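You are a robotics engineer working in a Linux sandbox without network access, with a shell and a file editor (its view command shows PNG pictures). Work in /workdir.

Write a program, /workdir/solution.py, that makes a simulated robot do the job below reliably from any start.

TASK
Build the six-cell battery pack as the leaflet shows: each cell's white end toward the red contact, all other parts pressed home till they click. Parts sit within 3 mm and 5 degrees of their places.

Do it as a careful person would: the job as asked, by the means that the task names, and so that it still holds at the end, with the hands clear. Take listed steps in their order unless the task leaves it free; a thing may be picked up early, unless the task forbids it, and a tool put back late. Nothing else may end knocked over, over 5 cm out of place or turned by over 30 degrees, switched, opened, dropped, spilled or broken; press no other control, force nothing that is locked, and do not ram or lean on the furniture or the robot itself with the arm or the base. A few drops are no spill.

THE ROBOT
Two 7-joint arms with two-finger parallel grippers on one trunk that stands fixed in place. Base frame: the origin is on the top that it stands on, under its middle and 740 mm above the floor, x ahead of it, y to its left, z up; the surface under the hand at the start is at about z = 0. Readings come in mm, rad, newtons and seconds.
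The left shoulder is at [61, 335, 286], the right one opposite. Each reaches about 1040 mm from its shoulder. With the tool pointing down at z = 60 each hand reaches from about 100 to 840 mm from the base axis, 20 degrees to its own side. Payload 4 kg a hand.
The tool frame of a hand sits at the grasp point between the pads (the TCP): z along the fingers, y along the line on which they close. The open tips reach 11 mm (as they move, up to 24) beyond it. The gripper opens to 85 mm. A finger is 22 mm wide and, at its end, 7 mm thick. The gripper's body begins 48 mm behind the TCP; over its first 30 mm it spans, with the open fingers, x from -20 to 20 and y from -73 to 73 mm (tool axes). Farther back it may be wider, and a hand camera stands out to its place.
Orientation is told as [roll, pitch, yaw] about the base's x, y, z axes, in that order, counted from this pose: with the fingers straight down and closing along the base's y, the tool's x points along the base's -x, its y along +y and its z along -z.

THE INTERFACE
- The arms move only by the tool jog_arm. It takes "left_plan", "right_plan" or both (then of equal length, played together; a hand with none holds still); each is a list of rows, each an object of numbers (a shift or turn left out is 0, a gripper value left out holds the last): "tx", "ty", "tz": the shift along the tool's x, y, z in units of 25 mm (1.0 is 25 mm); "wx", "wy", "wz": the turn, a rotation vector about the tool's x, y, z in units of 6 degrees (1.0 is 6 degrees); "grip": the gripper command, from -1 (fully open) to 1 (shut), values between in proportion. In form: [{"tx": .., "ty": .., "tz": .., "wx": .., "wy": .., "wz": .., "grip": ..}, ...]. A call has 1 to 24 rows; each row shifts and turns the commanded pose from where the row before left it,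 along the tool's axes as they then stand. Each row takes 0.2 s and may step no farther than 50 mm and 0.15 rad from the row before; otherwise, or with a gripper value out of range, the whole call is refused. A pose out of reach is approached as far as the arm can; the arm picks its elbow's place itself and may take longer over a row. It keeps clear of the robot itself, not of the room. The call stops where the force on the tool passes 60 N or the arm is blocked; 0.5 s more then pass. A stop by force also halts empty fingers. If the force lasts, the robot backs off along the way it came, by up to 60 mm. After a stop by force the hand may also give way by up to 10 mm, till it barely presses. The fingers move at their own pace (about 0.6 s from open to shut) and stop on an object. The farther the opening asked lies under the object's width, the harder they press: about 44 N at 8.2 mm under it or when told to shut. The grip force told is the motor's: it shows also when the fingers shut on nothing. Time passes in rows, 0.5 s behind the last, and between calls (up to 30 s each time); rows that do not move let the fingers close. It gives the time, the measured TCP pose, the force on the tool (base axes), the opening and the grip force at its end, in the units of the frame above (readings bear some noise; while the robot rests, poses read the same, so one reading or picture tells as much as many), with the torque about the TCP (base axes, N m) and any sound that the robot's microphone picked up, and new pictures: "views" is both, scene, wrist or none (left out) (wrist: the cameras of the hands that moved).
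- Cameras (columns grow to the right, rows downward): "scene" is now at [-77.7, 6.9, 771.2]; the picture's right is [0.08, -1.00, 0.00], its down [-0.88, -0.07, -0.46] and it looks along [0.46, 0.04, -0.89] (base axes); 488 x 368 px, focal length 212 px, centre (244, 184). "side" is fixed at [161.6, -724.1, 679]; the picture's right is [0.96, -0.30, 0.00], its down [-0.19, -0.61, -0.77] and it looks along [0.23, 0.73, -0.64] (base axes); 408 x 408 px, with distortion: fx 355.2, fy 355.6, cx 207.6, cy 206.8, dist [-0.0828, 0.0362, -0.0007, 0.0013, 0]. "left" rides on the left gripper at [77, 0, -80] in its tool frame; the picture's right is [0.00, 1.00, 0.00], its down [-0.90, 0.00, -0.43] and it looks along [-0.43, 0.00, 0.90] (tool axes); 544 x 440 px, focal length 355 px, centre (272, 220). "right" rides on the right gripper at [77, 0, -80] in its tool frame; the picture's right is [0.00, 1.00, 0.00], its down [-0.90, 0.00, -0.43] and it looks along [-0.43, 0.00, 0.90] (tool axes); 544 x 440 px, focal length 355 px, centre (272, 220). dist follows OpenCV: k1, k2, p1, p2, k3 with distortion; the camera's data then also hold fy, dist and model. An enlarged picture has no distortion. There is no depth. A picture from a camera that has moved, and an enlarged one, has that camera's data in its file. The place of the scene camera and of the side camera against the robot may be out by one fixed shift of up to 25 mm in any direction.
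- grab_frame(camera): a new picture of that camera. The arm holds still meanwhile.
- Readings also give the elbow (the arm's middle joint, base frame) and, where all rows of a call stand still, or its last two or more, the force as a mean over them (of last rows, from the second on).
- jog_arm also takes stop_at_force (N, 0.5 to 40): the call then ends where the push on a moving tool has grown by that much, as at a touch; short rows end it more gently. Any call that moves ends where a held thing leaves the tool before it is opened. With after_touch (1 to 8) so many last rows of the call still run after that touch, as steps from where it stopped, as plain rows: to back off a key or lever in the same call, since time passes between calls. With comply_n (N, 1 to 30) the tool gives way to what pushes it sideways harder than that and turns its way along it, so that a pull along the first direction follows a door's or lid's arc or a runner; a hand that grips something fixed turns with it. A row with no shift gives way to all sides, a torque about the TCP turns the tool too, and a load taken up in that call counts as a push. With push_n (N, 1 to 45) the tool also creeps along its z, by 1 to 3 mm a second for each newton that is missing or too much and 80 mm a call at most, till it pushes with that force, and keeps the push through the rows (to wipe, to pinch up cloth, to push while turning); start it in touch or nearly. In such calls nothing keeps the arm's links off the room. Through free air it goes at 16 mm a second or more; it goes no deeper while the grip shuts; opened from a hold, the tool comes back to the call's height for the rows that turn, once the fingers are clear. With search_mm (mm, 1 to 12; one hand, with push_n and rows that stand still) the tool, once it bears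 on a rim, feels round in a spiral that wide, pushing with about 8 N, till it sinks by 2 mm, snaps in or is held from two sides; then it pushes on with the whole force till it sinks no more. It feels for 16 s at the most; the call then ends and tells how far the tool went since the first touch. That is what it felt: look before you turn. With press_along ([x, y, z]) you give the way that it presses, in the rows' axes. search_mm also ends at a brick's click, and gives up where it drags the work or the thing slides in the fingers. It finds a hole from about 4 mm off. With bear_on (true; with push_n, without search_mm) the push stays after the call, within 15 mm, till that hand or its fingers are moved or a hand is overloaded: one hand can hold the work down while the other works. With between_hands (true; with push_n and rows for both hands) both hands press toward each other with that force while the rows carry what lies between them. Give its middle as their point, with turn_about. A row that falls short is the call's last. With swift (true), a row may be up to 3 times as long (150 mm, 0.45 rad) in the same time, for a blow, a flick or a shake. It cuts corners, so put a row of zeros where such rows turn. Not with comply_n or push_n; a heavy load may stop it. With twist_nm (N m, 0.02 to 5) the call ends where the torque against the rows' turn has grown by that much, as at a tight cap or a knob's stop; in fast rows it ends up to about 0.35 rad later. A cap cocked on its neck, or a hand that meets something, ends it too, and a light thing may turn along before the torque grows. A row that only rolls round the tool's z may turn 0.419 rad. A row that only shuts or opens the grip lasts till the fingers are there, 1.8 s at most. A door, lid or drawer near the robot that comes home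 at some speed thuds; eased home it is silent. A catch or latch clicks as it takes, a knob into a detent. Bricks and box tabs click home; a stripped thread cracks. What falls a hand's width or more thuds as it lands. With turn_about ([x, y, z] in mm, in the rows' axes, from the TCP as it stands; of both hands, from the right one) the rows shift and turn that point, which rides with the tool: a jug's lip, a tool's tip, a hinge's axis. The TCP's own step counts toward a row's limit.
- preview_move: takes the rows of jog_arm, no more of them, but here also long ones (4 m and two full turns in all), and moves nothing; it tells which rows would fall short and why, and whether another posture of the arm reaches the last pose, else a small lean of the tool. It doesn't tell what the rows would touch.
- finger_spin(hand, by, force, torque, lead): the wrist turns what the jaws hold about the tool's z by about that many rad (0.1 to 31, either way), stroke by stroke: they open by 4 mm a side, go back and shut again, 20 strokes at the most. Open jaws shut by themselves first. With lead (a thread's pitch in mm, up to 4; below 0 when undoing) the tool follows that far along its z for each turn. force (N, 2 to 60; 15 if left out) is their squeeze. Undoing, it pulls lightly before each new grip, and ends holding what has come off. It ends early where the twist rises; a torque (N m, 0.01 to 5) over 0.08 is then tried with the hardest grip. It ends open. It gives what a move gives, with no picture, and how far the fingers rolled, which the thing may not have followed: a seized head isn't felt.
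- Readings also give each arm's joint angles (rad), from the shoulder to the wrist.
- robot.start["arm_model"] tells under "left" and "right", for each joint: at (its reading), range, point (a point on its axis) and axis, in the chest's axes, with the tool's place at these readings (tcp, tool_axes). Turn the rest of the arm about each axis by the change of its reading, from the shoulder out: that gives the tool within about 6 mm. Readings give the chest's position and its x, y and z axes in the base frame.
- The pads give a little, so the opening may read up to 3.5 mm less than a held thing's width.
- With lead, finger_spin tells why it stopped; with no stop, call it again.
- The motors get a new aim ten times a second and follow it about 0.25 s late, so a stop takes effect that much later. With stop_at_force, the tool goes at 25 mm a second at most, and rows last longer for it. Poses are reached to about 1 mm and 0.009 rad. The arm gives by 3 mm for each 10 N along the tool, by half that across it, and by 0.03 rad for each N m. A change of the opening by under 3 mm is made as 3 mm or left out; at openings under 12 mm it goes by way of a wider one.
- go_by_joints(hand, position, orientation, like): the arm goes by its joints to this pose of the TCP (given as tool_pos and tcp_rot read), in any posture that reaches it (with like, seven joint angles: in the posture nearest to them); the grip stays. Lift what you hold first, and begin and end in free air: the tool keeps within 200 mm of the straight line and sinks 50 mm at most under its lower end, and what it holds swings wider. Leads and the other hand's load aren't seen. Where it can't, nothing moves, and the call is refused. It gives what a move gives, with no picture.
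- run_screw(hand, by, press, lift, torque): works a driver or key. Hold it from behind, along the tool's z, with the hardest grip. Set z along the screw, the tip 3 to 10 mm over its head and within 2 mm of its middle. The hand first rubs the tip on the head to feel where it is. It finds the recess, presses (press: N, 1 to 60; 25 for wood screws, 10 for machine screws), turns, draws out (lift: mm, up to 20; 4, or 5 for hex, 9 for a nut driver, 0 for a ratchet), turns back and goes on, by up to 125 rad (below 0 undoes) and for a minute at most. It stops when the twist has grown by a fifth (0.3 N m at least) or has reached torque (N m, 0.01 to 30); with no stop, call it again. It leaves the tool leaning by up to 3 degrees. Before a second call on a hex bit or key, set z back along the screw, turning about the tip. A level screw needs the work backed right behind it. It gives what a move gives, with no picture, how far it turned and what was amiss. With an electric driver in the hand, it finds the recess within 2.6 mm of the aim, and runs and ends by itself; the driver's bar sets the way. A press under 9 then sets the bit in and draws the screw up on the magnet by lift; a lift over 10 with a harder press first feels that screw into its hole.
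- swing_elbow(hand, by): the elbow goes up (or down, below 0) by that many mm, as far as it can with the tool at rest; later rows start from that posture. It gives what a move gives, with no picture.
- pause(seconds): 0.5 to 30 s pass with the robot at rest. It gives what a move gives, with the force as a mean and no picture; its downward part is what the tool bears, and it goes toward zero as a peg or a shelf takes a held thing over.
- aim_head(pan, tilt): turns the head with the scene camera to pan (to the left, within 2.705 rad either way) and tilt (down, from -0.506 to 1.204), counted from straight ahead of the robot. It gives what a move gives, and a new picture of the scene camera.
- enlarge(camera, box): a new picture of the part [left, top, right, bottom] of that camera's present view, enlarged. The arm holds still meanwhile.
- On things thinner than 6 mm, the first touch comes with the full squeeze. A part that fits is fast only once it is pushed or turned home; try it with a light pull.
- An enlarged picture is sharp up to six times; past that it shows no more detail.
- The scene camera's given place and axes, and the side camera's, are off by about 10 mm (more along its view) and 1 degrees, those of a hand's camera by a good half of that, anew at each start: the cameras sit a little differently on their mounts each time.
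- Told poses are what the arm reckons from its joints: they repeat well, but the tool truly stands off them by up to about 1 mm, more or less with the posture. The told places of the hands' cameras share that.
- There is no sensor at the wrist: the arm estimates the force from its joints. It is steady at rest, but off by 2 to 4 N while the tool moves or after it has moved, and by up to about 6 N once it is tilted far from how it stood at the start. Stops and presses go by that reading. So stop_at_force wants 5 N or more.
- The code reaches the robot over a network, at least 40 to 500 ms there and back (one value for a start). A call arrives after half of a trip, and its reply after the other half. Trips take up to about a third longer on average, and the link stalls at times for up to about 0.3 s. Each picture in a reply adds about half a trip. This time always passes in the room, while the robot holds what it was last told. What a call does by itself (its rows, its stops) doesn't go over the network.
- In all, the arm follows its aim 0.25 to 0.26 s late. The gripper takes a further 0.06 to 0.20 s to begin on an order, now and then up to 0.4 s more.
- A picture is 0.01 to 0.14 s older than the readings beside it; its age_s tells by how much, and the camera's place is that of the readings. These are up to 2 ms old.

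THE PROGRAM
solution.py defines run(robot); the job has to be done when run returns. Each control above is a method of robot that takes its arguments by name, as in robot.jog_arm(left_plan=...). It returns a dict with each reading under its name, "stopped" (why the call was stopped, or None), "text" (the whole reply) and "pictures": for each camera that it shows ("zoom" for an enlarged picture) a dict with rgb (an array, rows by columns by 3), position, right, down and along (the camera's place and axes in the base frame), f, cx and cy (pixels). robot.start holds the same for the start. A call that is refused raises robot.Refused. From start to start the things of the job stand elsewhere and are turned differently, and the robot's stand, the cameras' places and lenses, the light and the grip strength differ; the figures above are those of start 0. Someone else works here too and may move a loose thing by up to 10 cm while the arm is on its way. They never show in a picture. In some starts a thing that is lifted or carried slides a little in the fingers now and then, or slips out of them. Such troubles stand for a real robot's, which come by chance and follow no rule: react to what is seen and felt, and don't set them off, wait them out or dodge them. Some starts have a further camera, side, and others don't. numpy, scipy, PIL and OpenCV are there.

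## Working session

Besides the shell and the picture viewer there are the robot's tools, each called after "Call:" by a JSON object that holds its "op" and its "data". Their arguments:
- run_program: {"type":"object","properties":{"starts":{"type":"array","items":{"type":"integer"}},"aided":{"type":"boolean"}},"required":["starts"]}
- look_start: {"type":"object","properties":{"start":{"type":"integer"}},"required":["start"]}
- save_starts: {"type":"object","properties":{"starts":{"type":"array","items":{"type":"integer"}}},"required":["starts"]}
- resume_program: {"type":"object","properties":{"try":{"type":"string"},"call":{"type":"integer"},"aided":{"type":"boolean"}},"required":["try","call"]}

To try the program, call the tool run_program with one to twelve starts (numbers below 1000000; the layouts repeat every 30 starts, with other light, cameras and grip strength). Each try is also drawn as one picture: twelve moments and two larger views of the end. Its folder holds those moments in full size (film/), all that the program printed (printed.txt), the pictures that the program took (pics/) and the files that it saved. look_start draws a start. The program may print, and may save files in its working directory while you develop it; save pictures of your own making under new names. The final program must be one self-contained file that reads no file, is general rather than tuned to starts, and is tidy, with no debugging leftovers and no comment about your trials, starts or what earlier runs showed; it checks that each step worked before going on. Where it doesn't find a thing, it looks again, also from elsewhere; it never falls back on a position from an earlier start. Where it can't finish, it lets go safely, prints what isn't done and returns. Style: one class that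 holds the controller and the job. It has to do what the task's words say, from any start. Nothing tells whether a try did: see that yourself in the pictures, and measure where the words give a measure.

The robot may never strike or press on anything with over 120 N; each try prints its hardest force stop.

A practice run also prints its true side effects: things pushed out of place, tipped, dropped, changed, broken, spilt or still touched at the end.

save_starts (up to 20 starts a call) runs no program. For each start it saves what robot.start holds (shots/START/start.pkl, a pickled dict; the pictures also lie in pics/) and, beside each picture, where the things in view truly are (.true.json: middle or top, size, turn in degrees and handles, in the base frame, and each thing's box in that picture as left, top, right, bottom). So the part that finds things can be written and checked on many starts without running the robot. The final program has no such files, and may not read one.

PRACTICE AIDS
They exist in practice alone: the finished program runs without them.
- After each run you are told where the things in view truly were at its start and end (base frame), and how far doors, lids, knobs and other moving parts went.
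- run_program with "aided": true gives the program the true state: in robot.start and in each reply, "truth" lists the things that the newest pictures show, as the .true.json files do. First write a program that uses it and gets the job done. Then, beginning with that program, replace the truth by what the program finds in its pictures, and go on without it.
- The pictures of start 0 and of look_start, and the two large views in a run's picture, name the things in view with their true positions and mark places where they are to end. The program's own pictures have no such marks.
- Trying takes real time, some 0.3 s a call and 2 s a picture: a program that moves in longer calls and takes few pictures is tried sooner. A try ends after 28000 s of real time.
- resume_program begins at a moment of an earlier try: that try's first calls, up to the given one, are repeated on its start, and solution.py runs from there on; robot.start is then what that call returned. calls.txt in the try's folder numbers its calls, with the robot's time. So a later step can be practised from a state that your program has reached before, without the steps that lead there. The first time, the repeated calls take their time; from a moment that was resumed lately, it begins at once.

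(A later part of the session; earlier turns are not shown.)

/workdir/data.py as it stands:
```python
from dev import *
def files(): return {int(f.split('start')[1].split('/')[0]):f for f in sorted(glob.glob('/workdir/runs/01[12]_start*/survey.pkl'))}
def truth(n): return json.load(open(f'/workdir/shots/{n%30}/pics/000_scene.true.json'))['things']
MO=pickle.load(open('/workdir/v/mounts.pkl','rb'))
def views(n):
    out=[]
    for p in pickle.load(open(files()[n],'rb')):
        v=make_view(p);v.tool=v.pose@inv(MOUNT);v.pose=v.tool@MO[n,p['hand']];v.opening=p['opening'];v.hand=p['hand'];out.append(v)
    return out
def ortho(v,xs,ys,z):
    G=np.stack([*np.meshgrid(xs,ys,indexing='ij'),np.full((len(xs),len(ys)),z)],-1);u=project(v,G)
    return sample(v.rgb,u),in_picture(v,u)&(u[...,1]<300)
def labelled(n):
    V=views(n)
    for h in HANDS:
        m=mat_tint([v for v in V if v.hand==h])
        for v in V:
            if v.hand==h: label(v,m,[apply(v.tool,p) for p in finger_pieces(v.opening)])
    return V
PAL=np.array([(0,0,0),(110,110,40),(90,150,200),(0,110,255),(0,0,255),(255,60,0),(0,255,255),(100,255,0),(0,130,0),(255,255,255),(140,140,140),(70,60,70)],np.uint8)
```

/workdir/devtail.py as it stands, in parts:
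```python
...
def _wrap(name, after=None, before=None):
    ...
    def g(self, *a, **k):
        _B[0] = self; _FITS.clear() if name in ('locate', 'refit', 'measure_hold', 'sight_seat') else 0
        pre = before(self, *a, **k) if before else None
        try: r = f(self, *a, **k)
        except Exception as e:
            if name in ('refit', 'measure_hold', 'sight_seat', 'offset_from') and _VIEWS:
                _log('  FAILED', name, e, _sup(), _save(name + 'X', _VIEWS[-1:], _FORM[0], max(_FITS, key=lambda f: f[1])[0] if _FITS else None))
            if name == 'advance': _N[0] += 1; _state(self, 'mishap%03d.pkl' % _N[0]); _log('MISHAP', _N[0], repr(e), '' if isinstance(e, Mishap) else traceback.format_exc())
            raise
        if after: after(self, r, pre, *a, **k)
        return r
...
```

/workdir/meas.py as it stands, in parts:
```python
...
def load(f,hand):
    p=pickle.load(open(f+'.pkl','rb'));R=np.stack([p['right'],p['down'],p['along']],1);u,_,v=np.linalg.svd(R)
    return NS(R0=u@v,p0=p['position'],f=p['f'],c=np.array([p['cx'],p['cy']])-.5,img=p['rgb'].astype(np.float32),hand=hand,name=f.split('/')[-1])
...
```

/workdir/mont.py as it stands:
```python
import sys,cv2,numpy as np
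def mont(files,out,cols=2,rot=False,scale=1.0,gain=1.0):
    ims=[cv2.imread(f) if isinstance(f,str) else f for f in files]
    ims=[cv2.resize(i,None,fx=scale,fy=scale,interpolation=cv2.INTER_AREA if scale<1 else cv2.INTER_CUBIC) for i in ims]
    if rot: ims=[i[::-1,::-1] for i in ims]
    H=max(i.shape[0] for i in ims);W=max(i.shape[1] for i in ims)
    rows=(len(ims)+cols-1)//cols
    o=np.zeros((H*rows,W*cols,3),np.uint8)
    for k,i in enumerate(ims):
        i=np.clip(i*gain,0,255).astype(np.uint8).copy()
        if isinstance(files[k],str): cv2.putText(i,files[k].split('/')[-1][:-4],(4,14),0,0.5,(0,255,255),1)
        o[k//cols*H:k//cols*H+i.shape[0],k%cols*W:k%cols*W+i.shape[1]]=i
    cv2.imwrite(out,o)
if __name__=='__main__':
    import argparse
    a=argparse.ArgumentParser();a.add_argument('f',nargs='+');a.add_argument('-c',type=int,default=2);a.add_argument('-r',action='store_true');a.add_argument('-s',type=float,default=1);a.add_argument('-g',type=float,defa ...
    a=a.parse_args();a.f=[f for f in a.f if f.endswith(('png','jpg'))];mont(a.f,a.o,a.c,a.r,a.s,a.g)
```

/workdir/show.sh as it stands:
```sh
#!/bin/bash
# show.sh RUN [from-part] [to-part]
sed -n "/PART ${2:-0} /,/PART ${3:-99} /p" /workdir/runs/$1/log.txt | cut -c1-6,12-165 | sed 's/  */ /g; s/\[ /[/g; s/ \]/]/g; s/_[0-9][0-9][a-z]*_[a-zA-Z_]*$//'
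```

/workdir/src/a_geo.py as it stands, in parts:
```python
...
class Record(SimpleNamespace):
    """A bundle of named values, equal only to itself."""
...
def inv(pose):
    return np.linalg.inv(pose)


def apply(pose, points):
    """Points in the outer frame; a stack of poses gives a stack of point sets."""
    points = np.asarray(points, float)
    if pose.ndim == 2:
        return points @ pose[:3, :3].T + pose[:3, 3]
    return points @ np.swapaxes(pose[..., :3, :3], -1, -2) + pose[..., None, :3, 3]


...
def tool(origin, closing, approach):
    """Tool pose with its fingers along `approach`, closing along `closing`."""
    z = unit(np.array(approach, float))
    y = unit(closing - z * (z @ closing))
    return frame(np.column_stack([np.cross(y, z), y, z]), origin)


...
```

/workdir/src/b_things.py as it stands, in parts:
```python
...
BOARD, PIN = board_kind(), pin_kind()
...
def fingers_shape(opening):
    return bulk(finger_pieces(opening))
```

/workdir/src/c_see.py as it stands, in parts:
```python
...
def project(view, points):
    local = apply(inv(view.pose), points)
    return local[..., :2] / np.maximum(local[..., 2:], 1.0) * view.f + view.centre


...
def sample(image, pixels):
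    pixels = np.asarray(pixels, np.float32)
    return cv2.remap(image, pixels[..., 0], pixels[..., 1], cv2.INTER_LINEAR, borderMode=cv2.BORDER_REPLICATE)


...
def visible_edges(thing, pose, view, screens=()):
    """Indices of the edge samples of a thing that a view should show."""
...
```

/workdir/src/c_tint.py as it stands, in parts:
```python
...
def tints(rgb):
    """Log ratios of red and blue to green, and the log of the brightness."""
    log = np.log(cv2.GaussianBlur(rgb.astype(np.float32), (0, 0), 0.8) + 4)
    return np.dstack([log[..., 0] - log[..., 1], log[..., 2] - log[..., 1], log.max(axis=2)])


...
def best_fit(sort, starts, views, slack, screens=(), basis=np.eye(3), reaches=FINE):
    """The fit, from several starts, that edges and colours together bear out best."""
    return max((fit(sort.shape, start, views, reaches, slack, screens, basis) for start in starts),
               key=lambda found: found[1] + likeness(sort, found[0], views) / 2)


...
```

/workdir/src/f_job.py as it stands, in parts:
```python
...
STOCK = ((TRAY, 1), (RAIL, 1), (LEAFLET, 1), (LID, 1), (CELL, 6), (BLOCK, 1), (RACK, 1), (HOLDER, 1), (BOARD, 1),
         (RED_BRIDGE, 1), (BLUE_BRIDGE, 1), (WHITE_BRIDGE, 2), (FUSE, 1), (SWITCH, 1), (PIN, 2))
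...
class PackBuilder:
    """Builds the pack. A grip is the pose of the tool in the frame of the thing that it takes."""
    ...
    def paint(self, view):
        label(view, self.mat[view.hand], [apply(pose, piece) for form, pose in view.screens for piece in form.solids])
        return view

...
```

View /workdir/v/a.png

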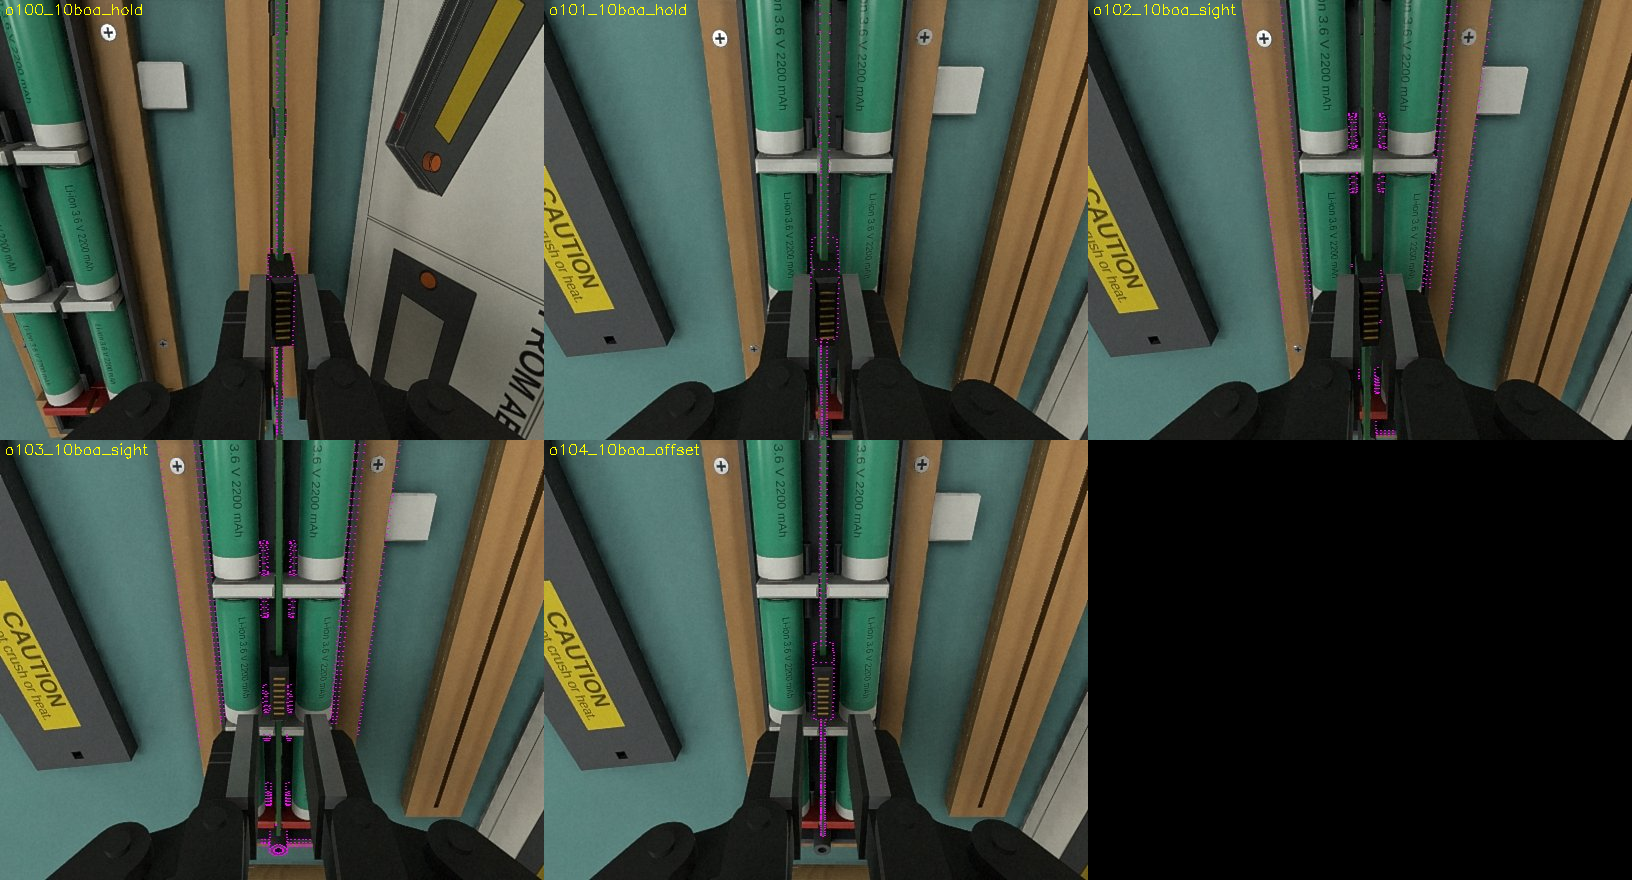

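```bash
cd /workdir && ./show.sh 021_start4 4 10 | cut -c1-140 | grep -v "hold\|refit\|shut"; echo ======; ./show.sh 021_start2 3 99 | cut -c1-140 | head -70
```

```text
 400.2 PART 4 cell
 415.7 locate True [339.4 227.7 17.6 -0. 0. -92.] moved [1.3 2.3] (62 50 71 55 55 10) like 0.63 o041
 415.7 PICK right w 18.2 cost 0.9 tilt 0 tip [0. 0. -1.6] appr [0. 0. -1.]
 435.2 INSERT right
 439.3 sight r [0.9 -0.7 -0.7] [0.1 0.1 0.] (82 82 84) o045
 446.6 inserted, click False
 446.6 sight r [1. -0.7 -0.8] [0.1 0.1 0.] (92 92 73) o046
 446.6 offset [4. 0.3] [-1.1 -0.1 3.9 0.3 -0.1 -0.] (92 92 73 74 85 67) o047
 451.8 cmd r {'push_n': 10} [439.6, -106.0, 55.2] F [-0.5, -2.1, 9.4] w 0.0
 454.9 pressed, height -0.2
 454.9 PART 5 cell
 469.8 locate True [295.3 322.6 18.1 0. -0. 88.1] moved [1.6 1.1] (79 82 76 78 78 25) like 0.60 o048
 469.8 PICK left w 18.2 cost 2.0 tilt 15 tip [0. 0. -1.6] appr [0. 0. -1.]
 496.7 INSERT left
 505.4 sight l [-0.5 0.5 -0.6] [0. 0.1 0.] (74 75 76) o052
 512.4 inserted, click False
 512.4 sight l [-0.5 -0.4 -0.5] [0. 0.1 -0.1] (76 76 74) o053
 512.4 offset [3.5 1.9] [1.4 -0.6 3.1 -0.5 -1.8 0.1] (76 76 74 83 81 77) o054
 517.5 cmd l {'push_n': 10} [438.9, -34.8, 54.7] F [-0.4, 2.0, 9.3] w 0.0
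 520.6 pressed, height -0.7
 520.6 PART 6 cell
 534.3 locate True [341.6 319.5 18.2 0. -0. -91.6] moved [1.9 2.] (72 65 76 71 71 17) like 0.61 o055
 534.3 PICK left w 18.2 cost 3.0 tilt 15 tip [-7.8 0. -1.6] appr [0. 0. -1.]
 546.6 INSERT left
 550.5 sight l [0. -0.5 -0.5] [0.1 0.1 -0.1] (68 69 66) o059
 557.3 inserted, click False
 557.3 sight l [-0. -0.5 -0.4] [0.1 0. -0.1] (70 70 60) o060
 557.3 offset [3.4 1.7] [1.4 -0.5 3. -0.9 -1.4 0.1] (70 70 60 93 80 73) o061
 562.4 cmd l {'push_n': 10} [438.7, 37.2, 55.0] F [1.4, 1.5, 11.6] w 0.0
 565.6 pressed, height -0.4
 565.6 PART 7 cell
 573.2 locate True [244.7 322.8 16.8 2.7 2.5 -94.] moved [1.7 3.6] (57 60 69 50 49 30) like 0.50 o062
 573.2 PICK right w 18.2 cost 1.7 tilt 3 tip [0. 0. -1.6] appr [0. 0. -1.]
 592.3 INSERT right
 597.0 sight r [0.9 -1. -0.3] [0.1 0.1 -0.1] (74 73 63) o066
 603.7 inserted, click False
 603.7 sight r [1. -1.2 -0.3] [0.1 0.1 -0.] (78 78 60) o067
 603.7 offset [2.6 2.4] [-1.4 0.1 2.2 0.7 2.3 0.3] (78 78 60 95 84 65) o068
 608.7 cmd r {'push_n': 10} [403.6, -105.9, 55.1] F [-1.8, -1.1, 10.3] w 0.0
 611.8 pressed, height -0.3
 611.8 PART 8 cell
 627.8 locate True [291.8 229.9 17.8 0. -0. 88.5] moved [1. 0.] (69 77 65 70 70 14) like 0.57 o069
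 627.8 PICK right w 18.2 cost 0.9 tilt 0 tip [0. 0. -1.6] appr [0. 0. -1.]
 643.1 INSERT right
 652.4 sight r [0.9 0.4 0.1] [0. 0.1 0.2] (75 74 72) o073
 659.0 inserted, click False
 659.0 sight r [1.1 0.6 -0.1] [-0. 0.1 0.] (70 69 65) o074
 659.0 offset [2.8 1.2] [1.2 0.5 2.5 -0.4 -1.1 0.2] (70 69 65 97 80 76) o075
 664.1 cmd r {'push_n': 10} [403.9, -33.9, 55.2] F [-0.6, -1.4, 11.8] w 0.0
 667.2 pressed, height -0.2
 667.2 PART 9 cell
 684.5 locate True [243.1 231.7 17.7 0. 0. 88.3] moved [0.9 0.6] (42 67 66 65 65 18) like 0.61 o076
 684.5 PICK right w 18.2 cost 0.9 tilt 0 tip [0. 0. -1.6] appr [0. 0. -1.]
 699.9 INSERT right
 709.3 sight r [0.8 0.5 0.4] [0. 0.1 0.3] (64 64 62) o080
 715.9 inserted, click False
 715.9 sight r [1.2 0.8 -0.1] [0. 0. 0.] (54 73 58) o081
 715.9 offset [2.5 1.] [1.3 -0. 2.1 -0.4 -0.9 0.1] (54 73 58 94 78 70) o082
 721.1 cmd r {'push_n': 10} [403.7, 38.2, 55.6] F [-1.3, 0.5, 9.7] w 0.0
 724.3 pressed, height 0.2
 724.3 PART 10 board
======
 326.4 PART 3 white bridge
 342.2 locate True [221.5 -2.3 3.3 -72.5 67.1 72.5] moved [2.2 178.3] (86 77 90 85 88 79) like 0.69 o031
 342.2 PICK left w 52.4 cost 0.7 tilt 0 tip [1.9 0. 0.] appr [1. 0. 0.]
 356.2 refit l [0.2 -0.6 -0.] [-0. -0. 0.1] (95 95 63) o032
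 361.2 shut l 52.5
 362.7 hold l w 52.5 moved [-0.9 0.5 1.1] [0.4 -0. 0.3] (91 90 91) o033
 362.7 HANDOVER from left w 5.4 cost 1.2 tip [0. 0. 1.7] at [320. 160. 80.]
 377.6 hold l w 52.5 moved [-0.1 -0. 0.1] [0.1 0.1 0.1] (87 47 36) o034
 377.6 refit r [0.3 0.7 0.6] [-0.4 0.1 0.4] (90 90 86) o035
 382.4 shut r 5.2
 389.3 hold r w 5.0 moved [-0.7 -0.3 0.6] [-0. 0.5 1.] (92 75 76) o036
 389.3 INSERT right
 393.4 cmd r [433.0, 89.6, 121.3] F [-0.7, 1.1, 0.1] w 0.0 heard: thud stopped (right hand): the held thing left the tool; the comm
 395.3 MISHAP 37 Mishap('it slipped out of the fingers') 
 487.1 seek [-36.5 56.3 41.1 26.4 136.8 -38.9] o038
 499.6 REFUSED go_by_joints [-44. 69. 106.] [1.9 0.7 0. 1.7 0.1 1.1 0.2]
 501.6 REFUSED go_by_joints [-44. 69. 106.] [1.9 0.7 0. 1.7 0.1 1.1 0.2]
 502.9 REFUSED go_by_joints [-44. 69. 106.] [1.9 0.7 0. 1.7 0.1 1.1 0.2]
 502.9 REFUSED go_by_joints [-44. 69. 106.] [1.8 0.7 -0. 1.7 0.1 1.1 0.1]
 504.0 REFUSED go_by_joints [-44. 69. 106.] [1.8 0.7 -0. 1.7 0.1 1.1 0.1]
 504.0 MISHAP 39 Refused('it found no way there; nothing moved') Traceback (most recent call last):
 Fileution.py", line 1196, in hop
 seed(self.robot.go_by_joints(
 ~~~~~~~~~~~~~~~~~~~~~~~^
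 d=hand, position=pose[:3, 3].tolist(), like=angles.tolist(),
 ^^^^^^^^^^^^^^^^^^^^^^^^^^^^^^^^^^^^^^^^^^^^^^^^^^^^^^^^^^^^
 entation=Rotation.from_matrix(pose[:3, :3] * (-1, 1, -1)).as_euler("xyz").tolist()))
 ^^^^^^^^^^^^^^^^^^^^^^^^^^^^^^^^^^^^^^^^^^^^^^^^^^^^^^^^^^^^^^^^^^^^^^^^^^^^^^^^^^^
 Fileution.py", line 1879, in call
 tr= getattr(s.r, name)(**k)
 ~~~~~~~~~~~~~~~~~~^^^^^
 Filet/tools/robot_link.py", line 68, in call
 reself._answer()
 ~~~~~~~~~~~~^^
 Filet/tools/robot_link.py", line 54, in _answer
 raefused(got["refused"])
Refuse found no way there; nothing moved

Duringling of the above exception, another exception occurred:

Tracebmost recent call last):
 Fileution.py", line 1196, in hop
 seed(self.robot.go_by_joints(
 ~~~~~~~~~~~~~~~~~~~~~~~^
 d=hand, position=pose[:3, 3].tolist(), like=angles.tolist(),
 ^^^^^^^^^^^^^^^^^^^^^^^^^^^^^^^^^^^^^^^^^^^^^^^^^^^^^^^^^^^^
 entation=Rotation.from_matrix(pose[:3, :3] * (-1, 1, -1)).as_euler("xyz").tolist()))
 ^^^^^^^^^^^^^^^^^^^^^^^^^^^^^^^^^^^^^^^^^^^^^^^^^^^^^^^^^^^^^^^^^^^^^^^^^^^^^^^^^^^
 Fileution.py", line 1879, in call
 tr= getattr(s.r, name)(**k)
 ~~~~~~~~~~~~~~~~~~^^^^^
 Filet/tools/robot_link.py", line 68, in call
 reself._answer()
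 ~~~~~~~~~~~~^^
 Filet/tools/robot_link.py", line 54, in _answer
 raefused(got["refused"])
Refuse found no way there; nothing moved

Duringling of the above exception, another exception occurred:

Tracebmost recent call last):
 Fileution.py", line 1196, in hop
 seed(self.robot.go_by_joints(
 ~~~~~~~~~~~~~~~~~~~~~~~^
 d=hand, position=pose[:3, 3].tolist(), like=angles.tolist(),
 ^^^^^^^^^^^^^^^^^^^^^^^^^^^^^^^^^^^^^^^^^^^^^^^^^^^^^^^^^^^^
 entation=Rotation.from_matrix(pose[:3, :3] * (-1, 1, -1)).as_euler("xyz").tolist()))
 ^^^^^^^^^^^^^^^^^^^^^^^^^^^^^^^^^^^^^^^^^^^^^^^^^^^^^^^^^^^^^^^^^^^^^^^^^^^^^^^^^^^
 Fileution.py", line 1879, in call
 tr= getattr(s.r, name)(**k)
```

```bash
cd /workdir && ./show.sh 021_start2 3 99 | grep -E '^ *[0-9]+\.[0-9] ' | grep -v REFUSED | cut -c1-140 | tail -n +14 | head -40; sed -i 's/isinstance(e, Mishap) else/isinstance(e, (Mishap, self.robot.Refused)) else/' devtail.py; python mont.py runs/021_start2/o038*.jpg -c 1 -s 1
```

```text
 395.3 MISHAP 37 Mishap('it slipped out of the fingers') 
 487.1 seek [-36.5 56.3 41.1 26.4 136.8 -38.9] o038
 504.0 MISHAP 39 Refused('it found no way there; nothing moved') Traceback (most recent call last):
 506.0 MISHAP 40 Mishap('there is no free way for the arm') 
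 511.9 MISHAP 41 Refused('it found no way there; nothing moved') Traceback (most recent call last):
 518.2 MISHAP 42 Refused('it found no way there; nothing moved') Traceback (most recent call last):
 520.2 MISHAP 43 Mishap('there is no free way for the arm') 
 526.0 MISHAP 44 Refused('it found no way there; nothing moved') Traceback (most recent call last):
 528.1 MISHAP 45 Mishap('there is no free way for the arm') 
 529.7 MISHAP 46 Mishap('there is no free way for the arm') 
 531.2 MISHAP 47 Mishap('there is no free way for the arm') 
 537.1 MISHAP 48 Refused('it found no way there; nothing moved') Traceback (most recent call last):
 542.5 MISHAP 49 Refused('it found no way there; nothing moved') Traceback (most recent call last):
 548.8 MISHAP 50 Refused('it found no way there; nothing moved') Traceback (most recent call last):
```

View /workdir/v/a.png

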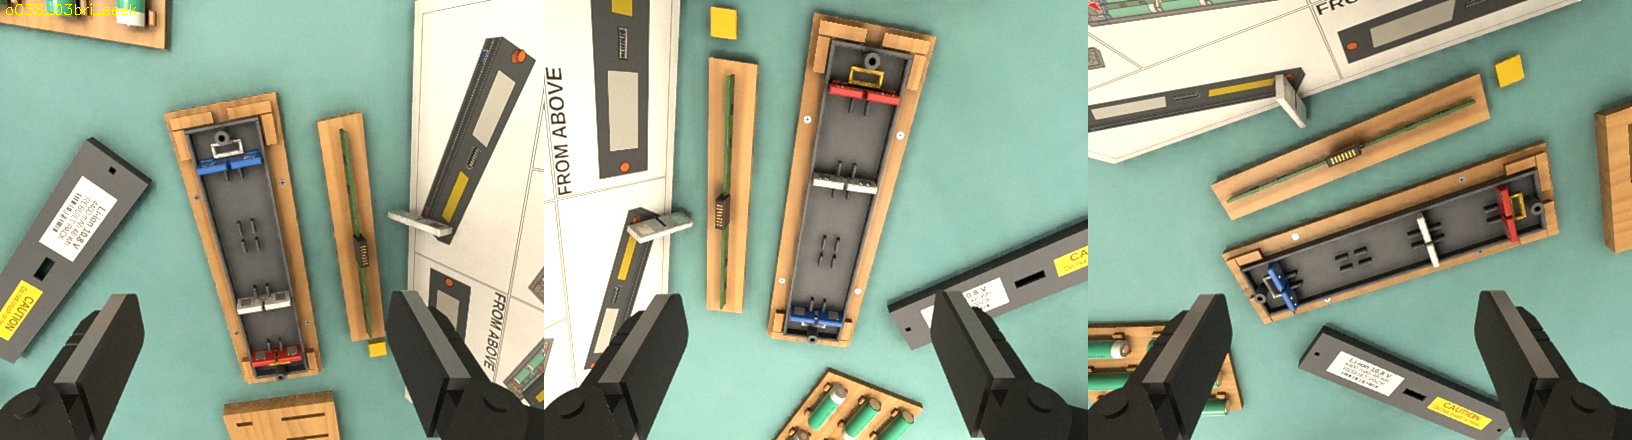

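```bash
cd /workdir && cat fake.py | head -60; cat offline.py | head -50; cat ed.py
```

```text
from offline import *
class Fake:
    class Refused(Exception): pass
    def __init__(s,b): s.b=b;s.now=dict(b.now,text='',stopped=None);s.P={h:b.pose(h) for h in HANDS};s.t=0
    def put(s,h,P,q):
        s.P[h]=P;s.now=dict(s.now);s.now.update({h+'_tool_pos':P[:3,3].tolist(),h+'_tcp_rot':Rotation.from_matrix(P[:3,:3]*(-1,1,-1)).as_euler('xyz').tolist(),h+'_joint angles':list(q),'text':''});return s.now
    def go_by_joints(s,hand,position,orientation,like):
        s.t+=1.2+2.86*np.abs(np.array(like)-s.now[hand+'_joint angles']).max()
        return s.put(hand,frame(Rotation.from_euler('xyz',orientation).as_matrix()*(-1,1,-1),position),like)
    def jog_arm(s,**k):
        h=next(h for h in HANDS if h+'_plan' in k);P=s.P[h];g=None
        for r in k[h+'_plan']:
            P=P@frame(turn(np.radians([6*r.get('w'+a,0) for a in 'xyz']))[:3,:3],[25*r.get('t'+a,0) for a in 'xyz']);g=r.get('grip',g)
        s.t+=.8+.2*len(k[h+'_plan']);Q=postures(h,P);n=s.put(h,P,Q[np.abs(Q-s.now[h+'_joint angles']).max(1).argmin()])
        if g is not None: n[h+'_opening']=max((1-g)*42.6,s.width if g==1 else 0)
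        if 'push_n' in k: n['text']='heard: snap'
        return n
def dry(n,verbose=False,last=99):
    b=cached(n);R=b.robot=Fake(b);out=[]
    for t in b.things:
        if not t.lost: t.pose=canonical(t.sort,t.pose)
    b.look=lambda h,*a:Record(hand=h,pose=b.pose(h)@MOUNT);b.locate=lambda *a:True;b.refit=lambda h,p,pose,s:pose;b.measure_hold=lambda h:None
    b.sight_seat=lambda h,p,s:(b.the(TRAY).pose@s,None);b.finish=lambda *a:True
    PackBuilder.examine.__globals__['contact_side']=lambda *a:np.eye(4)
    def wrap(name,f):
        g=getattr(b,name)
        def w(*a): f(*a);return g(*a)
        setattr(b,name,w)
    def tk(h,p,pose,g,w): R.width=w;out.append('%s%d/%d'%(h[0],w,tilt(pose@g)))
    wrap('take',tk);wrap('put_down',lambda h:out.append('DOWN'))
    adv=b.advance
    def advance(*a):
        try: return adv(*a)
        except Mishap as e:
            if verbose: raise RuntimeError(e)
            out.append('!'+str(e)[9:22]);raise
    b.advance=advance;dry.b=b;t0=time.time()
    import io,contextlib
    with contextlib.redirect_stdout(io.StringIO()):
        for sort,seats in leaflet_steps()[:last]:
            out.append('|'+sort.name.split()[-1][:2])
            part=min((t for t in b.things if t.sort is sort and not t.home),key=lambda t:t.lost)
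            if part.lost: part.home=True;out.append('lost');continue
            if not b.mount_part(sort,seats):
                out.append('FAIL');b.held=dict.fromkeys(HANDS);part.home=True;part.pose=b.the(TRAY).pose@seats[0]
    out=[k+('x%d'%c if c>1 else '') for k,c in ((k,len(list(g))) for k,g in itertools.groupby(out))]
    print(n,' '.join(out),'sim',round(R.t),'cpu',round(time.time()-t0),flush=True)
if __name__=='__main__':
    for n in sys.argv[1:]: dry(int(n))

_t=open('/workdir/devtail.py').read();exec(_t[_t.index('def _restore'):_t.index("_wrap('mount_part'")])
def state(f): return _restore(PackBuilder(Record(start=pickle.load(open('/workdir/shots/0/start.pkl','rb')))),'/workdir/runs/'+f)
from data import *
def builder(n):
    f=f'/tmp/b{n}.pkl'
    start=pickle.load(open(f'/workdir/shots/{n}/start.pkl','rb'))
    b=PackBuilder(Record(start=start));V=[]
    for p in pickle.load(open(files()[n],'rb')):
        b.now=dict(b.now);b.now[p['hand']+'_opening']=p['opening'];V.append(b.view_of(p['hand'],p))
    b.survey=lambda t=0:V[2:] if not t else []
    b.robot.start=dict(start,pictures={v.hand:p for v,p in zip(V,pickle.load(open(files()[n],'rb'))[:2])})
    b.find_bench();return b,V
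def plans(n):
    t=time.time();b=cached(n);print(n,'stock',round(time.time()-t),[x.sort.name for x in b.things if x.lost],end=' ')
    for sort,seats in leaflet_steps():
        part=next(x for x in b.things if x.sort is sort and not x.home);t=time.time()
        if part.lost: part.home=True;continue
        part.pose=canonical(sort,part.pose)
        try:
            p=b.plan_pick(part,seats);c=b.seating(p.hand,part,seats,p.width,p.grip[None],.5)[0][0];m='D'
            if not np.isfinite(c):
                h=b.plan_handover(p.hand,part,p.width,p.grip,b.takeovers(OTHER[p.hand],part,seats),.8);m,c=('H%d'%h.width,h.cost) if h else ('RELAY',0)
            print('%s:%s%d t%d %.0f%s %.0f(%ds)|'%(sort.name.split()[-1][:2],p.hand[0],p.width,tilt(p.pose@p.grip),p.cost,m,c,time.time()-t),end='')
        except Mishap as e: print(sort.name,'FAIL',apply(part.pose,sort.shape.middle),end='|')
        part.pose,part.home=b.the(TRAY).pose@seats[0],True
    print(flush=True)
def cached(n):
    f=f'/tmp/b{n}.pkl';K={s.name:s for s,_ in STOCK}
    if not os.path.exists(f):
        b,V=builder(n);pickle.dump(([(t.sort.name,t.pose,t.lost) for t in b.things],b.keep_out,b.border,b.mount),open(f,'wb'))
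    b=PackBuilder(Record(start=pickle.load(open(f'/workdir/shots/{n}/start.pkl','rb'))))
    T,b.keep_out,b.border,b.mount=pickle.load(open(f,'rb'));b.things=[Record(sort=K[s],pose=p,lost=l,home=False) for s,p,l in T]
    return b
if __name__=='__main__':
    for n in sys.argv[1:]: plans(int(n))
def sub(f, a, b, cnt=1):
    f='/workdir/'+f; s=open(f).read(); assert s.count(a)>=1, (f,a[:60]); assert cnt==0 or s.count(a)==cnt,(a[:60],s.count(a)); open(f,'w').write(s.replace(a,b))
def between(f, a, b, new):
    f='/workdir/'+f; s=open(f).read(); i=s.index(a); j=s.index(b,i) if b else len(s); open(f,'w').write(s[:i]+new+s[j:])
A,B,C,T,D,P,J=('src/'+n+'.py' for n in ('a_geo','b_things','c_see','c_tint','d_arm','e_plan','f_job'))
```

```bash
cd /workdir && cat >> fake.py <<'EOF'
def dump(f):
    import glob
    f=glob.glob('/workdir/runs/'+f+'*.pkl')[0];d=pickle.load(open(f,'rb'));K={s.name:s for s,_ in STOCK}
    b=PackBuilder(Record(start=pickle.load(open('/workdir/shots/0/start.pkl','rb'))));b.mat=d['mat']
    b.things=[Record(sort=K[s],pose=p,lost=l,home=h) for s,p,l,h in d['things']]
    V=[b.paint(Record(**v,cache={},screens=[(fingers_shape(v['opening']),v['tool'])])) for v in d['views']]
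    c=[t for t in b.things if t.sort.name==d['sort'] and not t.home]
    part=min(c,key=lambda t:np.abs(t.pose-d['after']).sum() if t.pose is not None else 1e9)
    return b,V,part,d
PAL=np.array([(0,0,0),(120,170,170),(200,150,90),(255,120,0),(255,0,0),(0,0,255),(255,255,0),(0,255,120),(0,120,0),(255,255,255),(130,130,130),(50,50,70),(1,1,1),(1,1,1),(255,0,255)],np.uint8)
def pic(v,form=None,pose=None,screens=()):
    im=np.clip(v.rgb*1.3,0,255).astype(np.uint8).copy()
    if pose is not None:
        for q in project(v,apply(pose,form.at[visible_edges(form,pose,v,screens)])).round().astype(int): im[q[1],q[0]:q[0]+2]=(255,0,255)
    return im
def save(rows,f='a'):
    cv2.imwrite('/workdir/v/'+f+'.png',np.vstack([np.hstack(r) for r in rows])[...,::-1])
EOF
python - <<'EOF'
from fake import *
b,V,part,d=dump('021_start4/o083')
b2,V2,p2,d2=dump('021_start4/o098')
print(d2['after'].round(2))
save([[pic(v) for v in V]+[PAL[V[0].paint]],[pic(v,BOARD.shape,d2['after']) for v in V2]+[PAL[V2[1].paint]]])
EOF
```

```text
[[ -1.     0.    -0.02 526.24]
 [ -0.    -1.    -0.01 -38.25]
 [ -0.02  -0.01   1.    10.37]
 [  0.     0.     0.     1.  ]]
```

View /workdir/v/a.png

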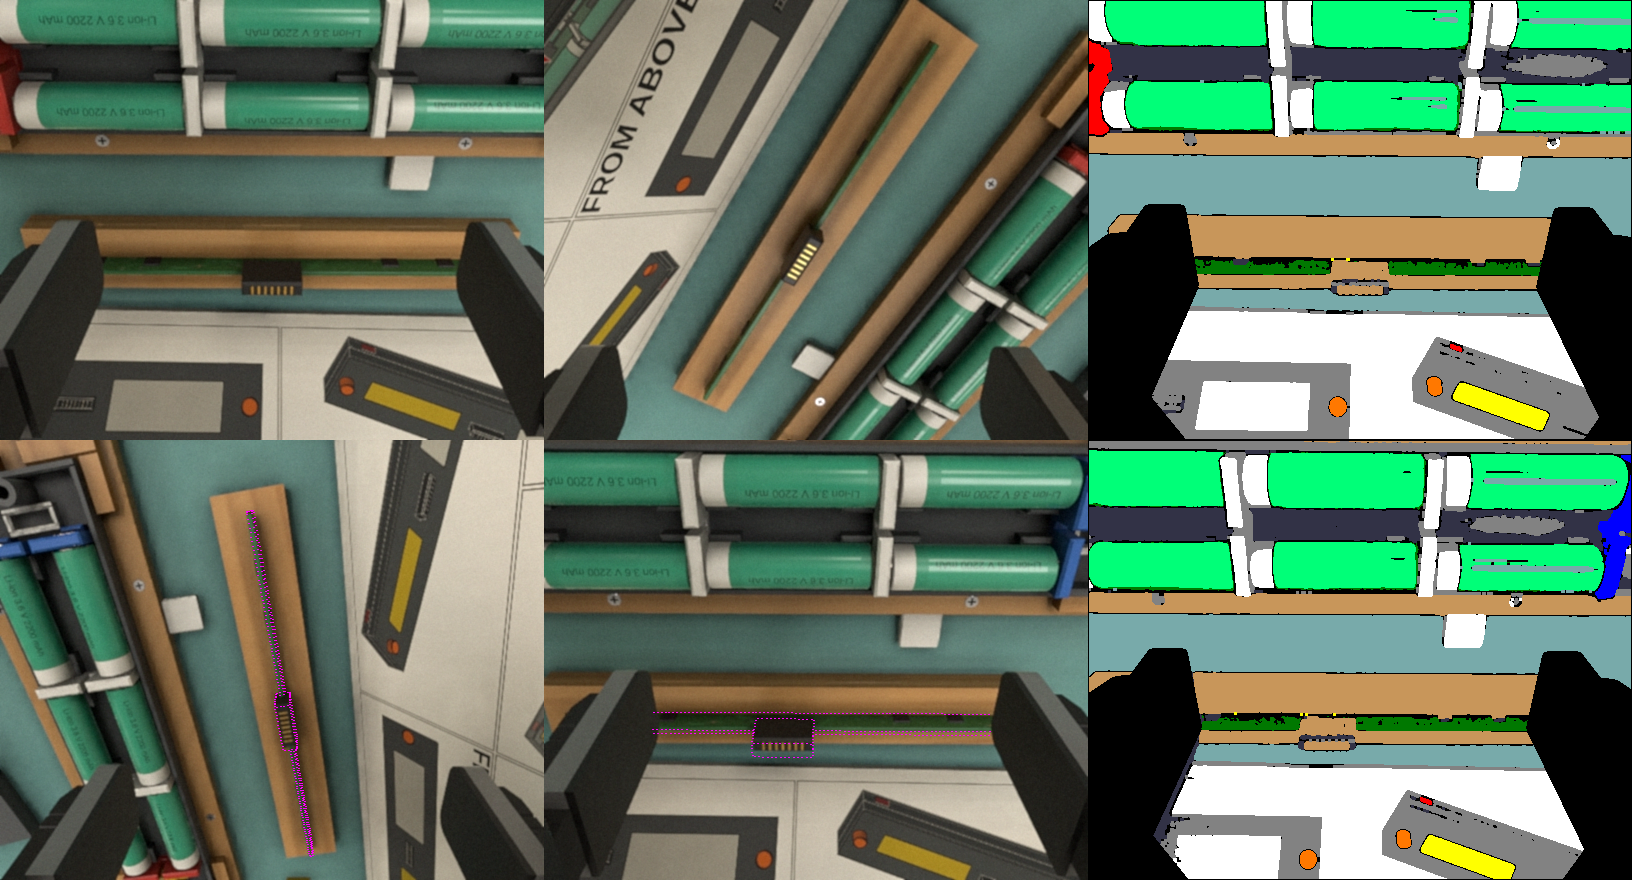

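```bash
cd /workdir && python - <<'EOF'
from fake import *
b,V,part,d=dump('021_start4/o100')
v=V[0];pose=v.tool@inv(d['after'])
def rect(v,pose,origin,u,w,ur,wr,s=14):
    U,W=np.meshgrid(np.arange(*ur,1/s),np.arange(*wr,1/s))
    P=np.array(origin)+U[...,None]*u+W[...,None]*w
    return np.clip(sample(v.rgb,project(v,apply(pose,P.reshape(-1,3))).reshape(*U.shape,2))*2.,0,255).astype(np.uint8)
ims=[rect(v,pose,(0,0,25),Y,X,(-20,20),(-8,8))]
b2,V2,p2,d2=dump('021_start4/o098')
ims.append(rect(V2[0],d2['after'],(0,0,25),Y,X,(-20,20),(-8,8)))
b3,V3,p3,d3=dump('021_start4/o083')
P,s=best_fit(BOARD,[d2['after']],V3,(4,4,4,.2,.2,.2));print(P.round(2),s)
ims.append(rect(V3[1],P,(0,0,25),Y,X,(-20,20),(-8,8)))
for im in ims:
    im[::14*4,::14]=(255,0,255)
save([[ims[0],ims[1],ims[2]]])
t=tints(V3[0].rgb)-b3.mat[V3[0].hand]
for name,(x,y) in dict(conn=(272,272),pcb=(180,267),wood=(200,240),woodside=(200,222),shadow=(200,280)).items(): print(name,t[y-1:y+2,x-3:x+4].mean((0,1)).round(2))
EOF
```

```text
[[ -1.    -0.    -0.05 526.38]
 [  0.    -1.    -0.   -39.76]
 [ -0.05  -0.     1.     8.9 ]
 [  0.     0.     0.     1.  ]] 0.6337357
conn [ 0.47 -0.15 -1.31]
pcb [-0.13 -0.56 -0.7 ]
wood [ 0.57 -0.37  0.12]
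woodside [ 0.56 -0.42 -0.53]
shadow [ 0.62 -0.44 -0.13]
```

View /workdir/v/a.png

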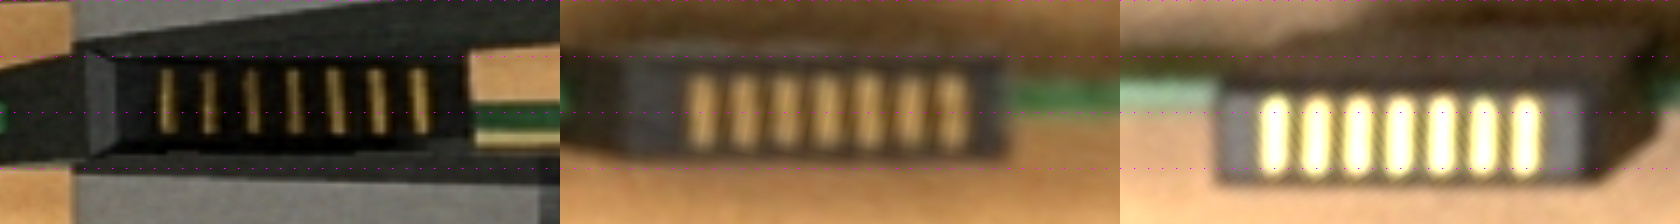

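```bash
cd /workdir && python mont.py runs/021_start4/o180*.jpg runs/021_start4/o181*.jpg runs/021_start4/o138*.jpg runs/021_start4/o165*.jpg runs/021_start4/o129*.jpg runs/021_start4/o130*.jpg -c 3 -s 0.9
```

```text
(no output)
```

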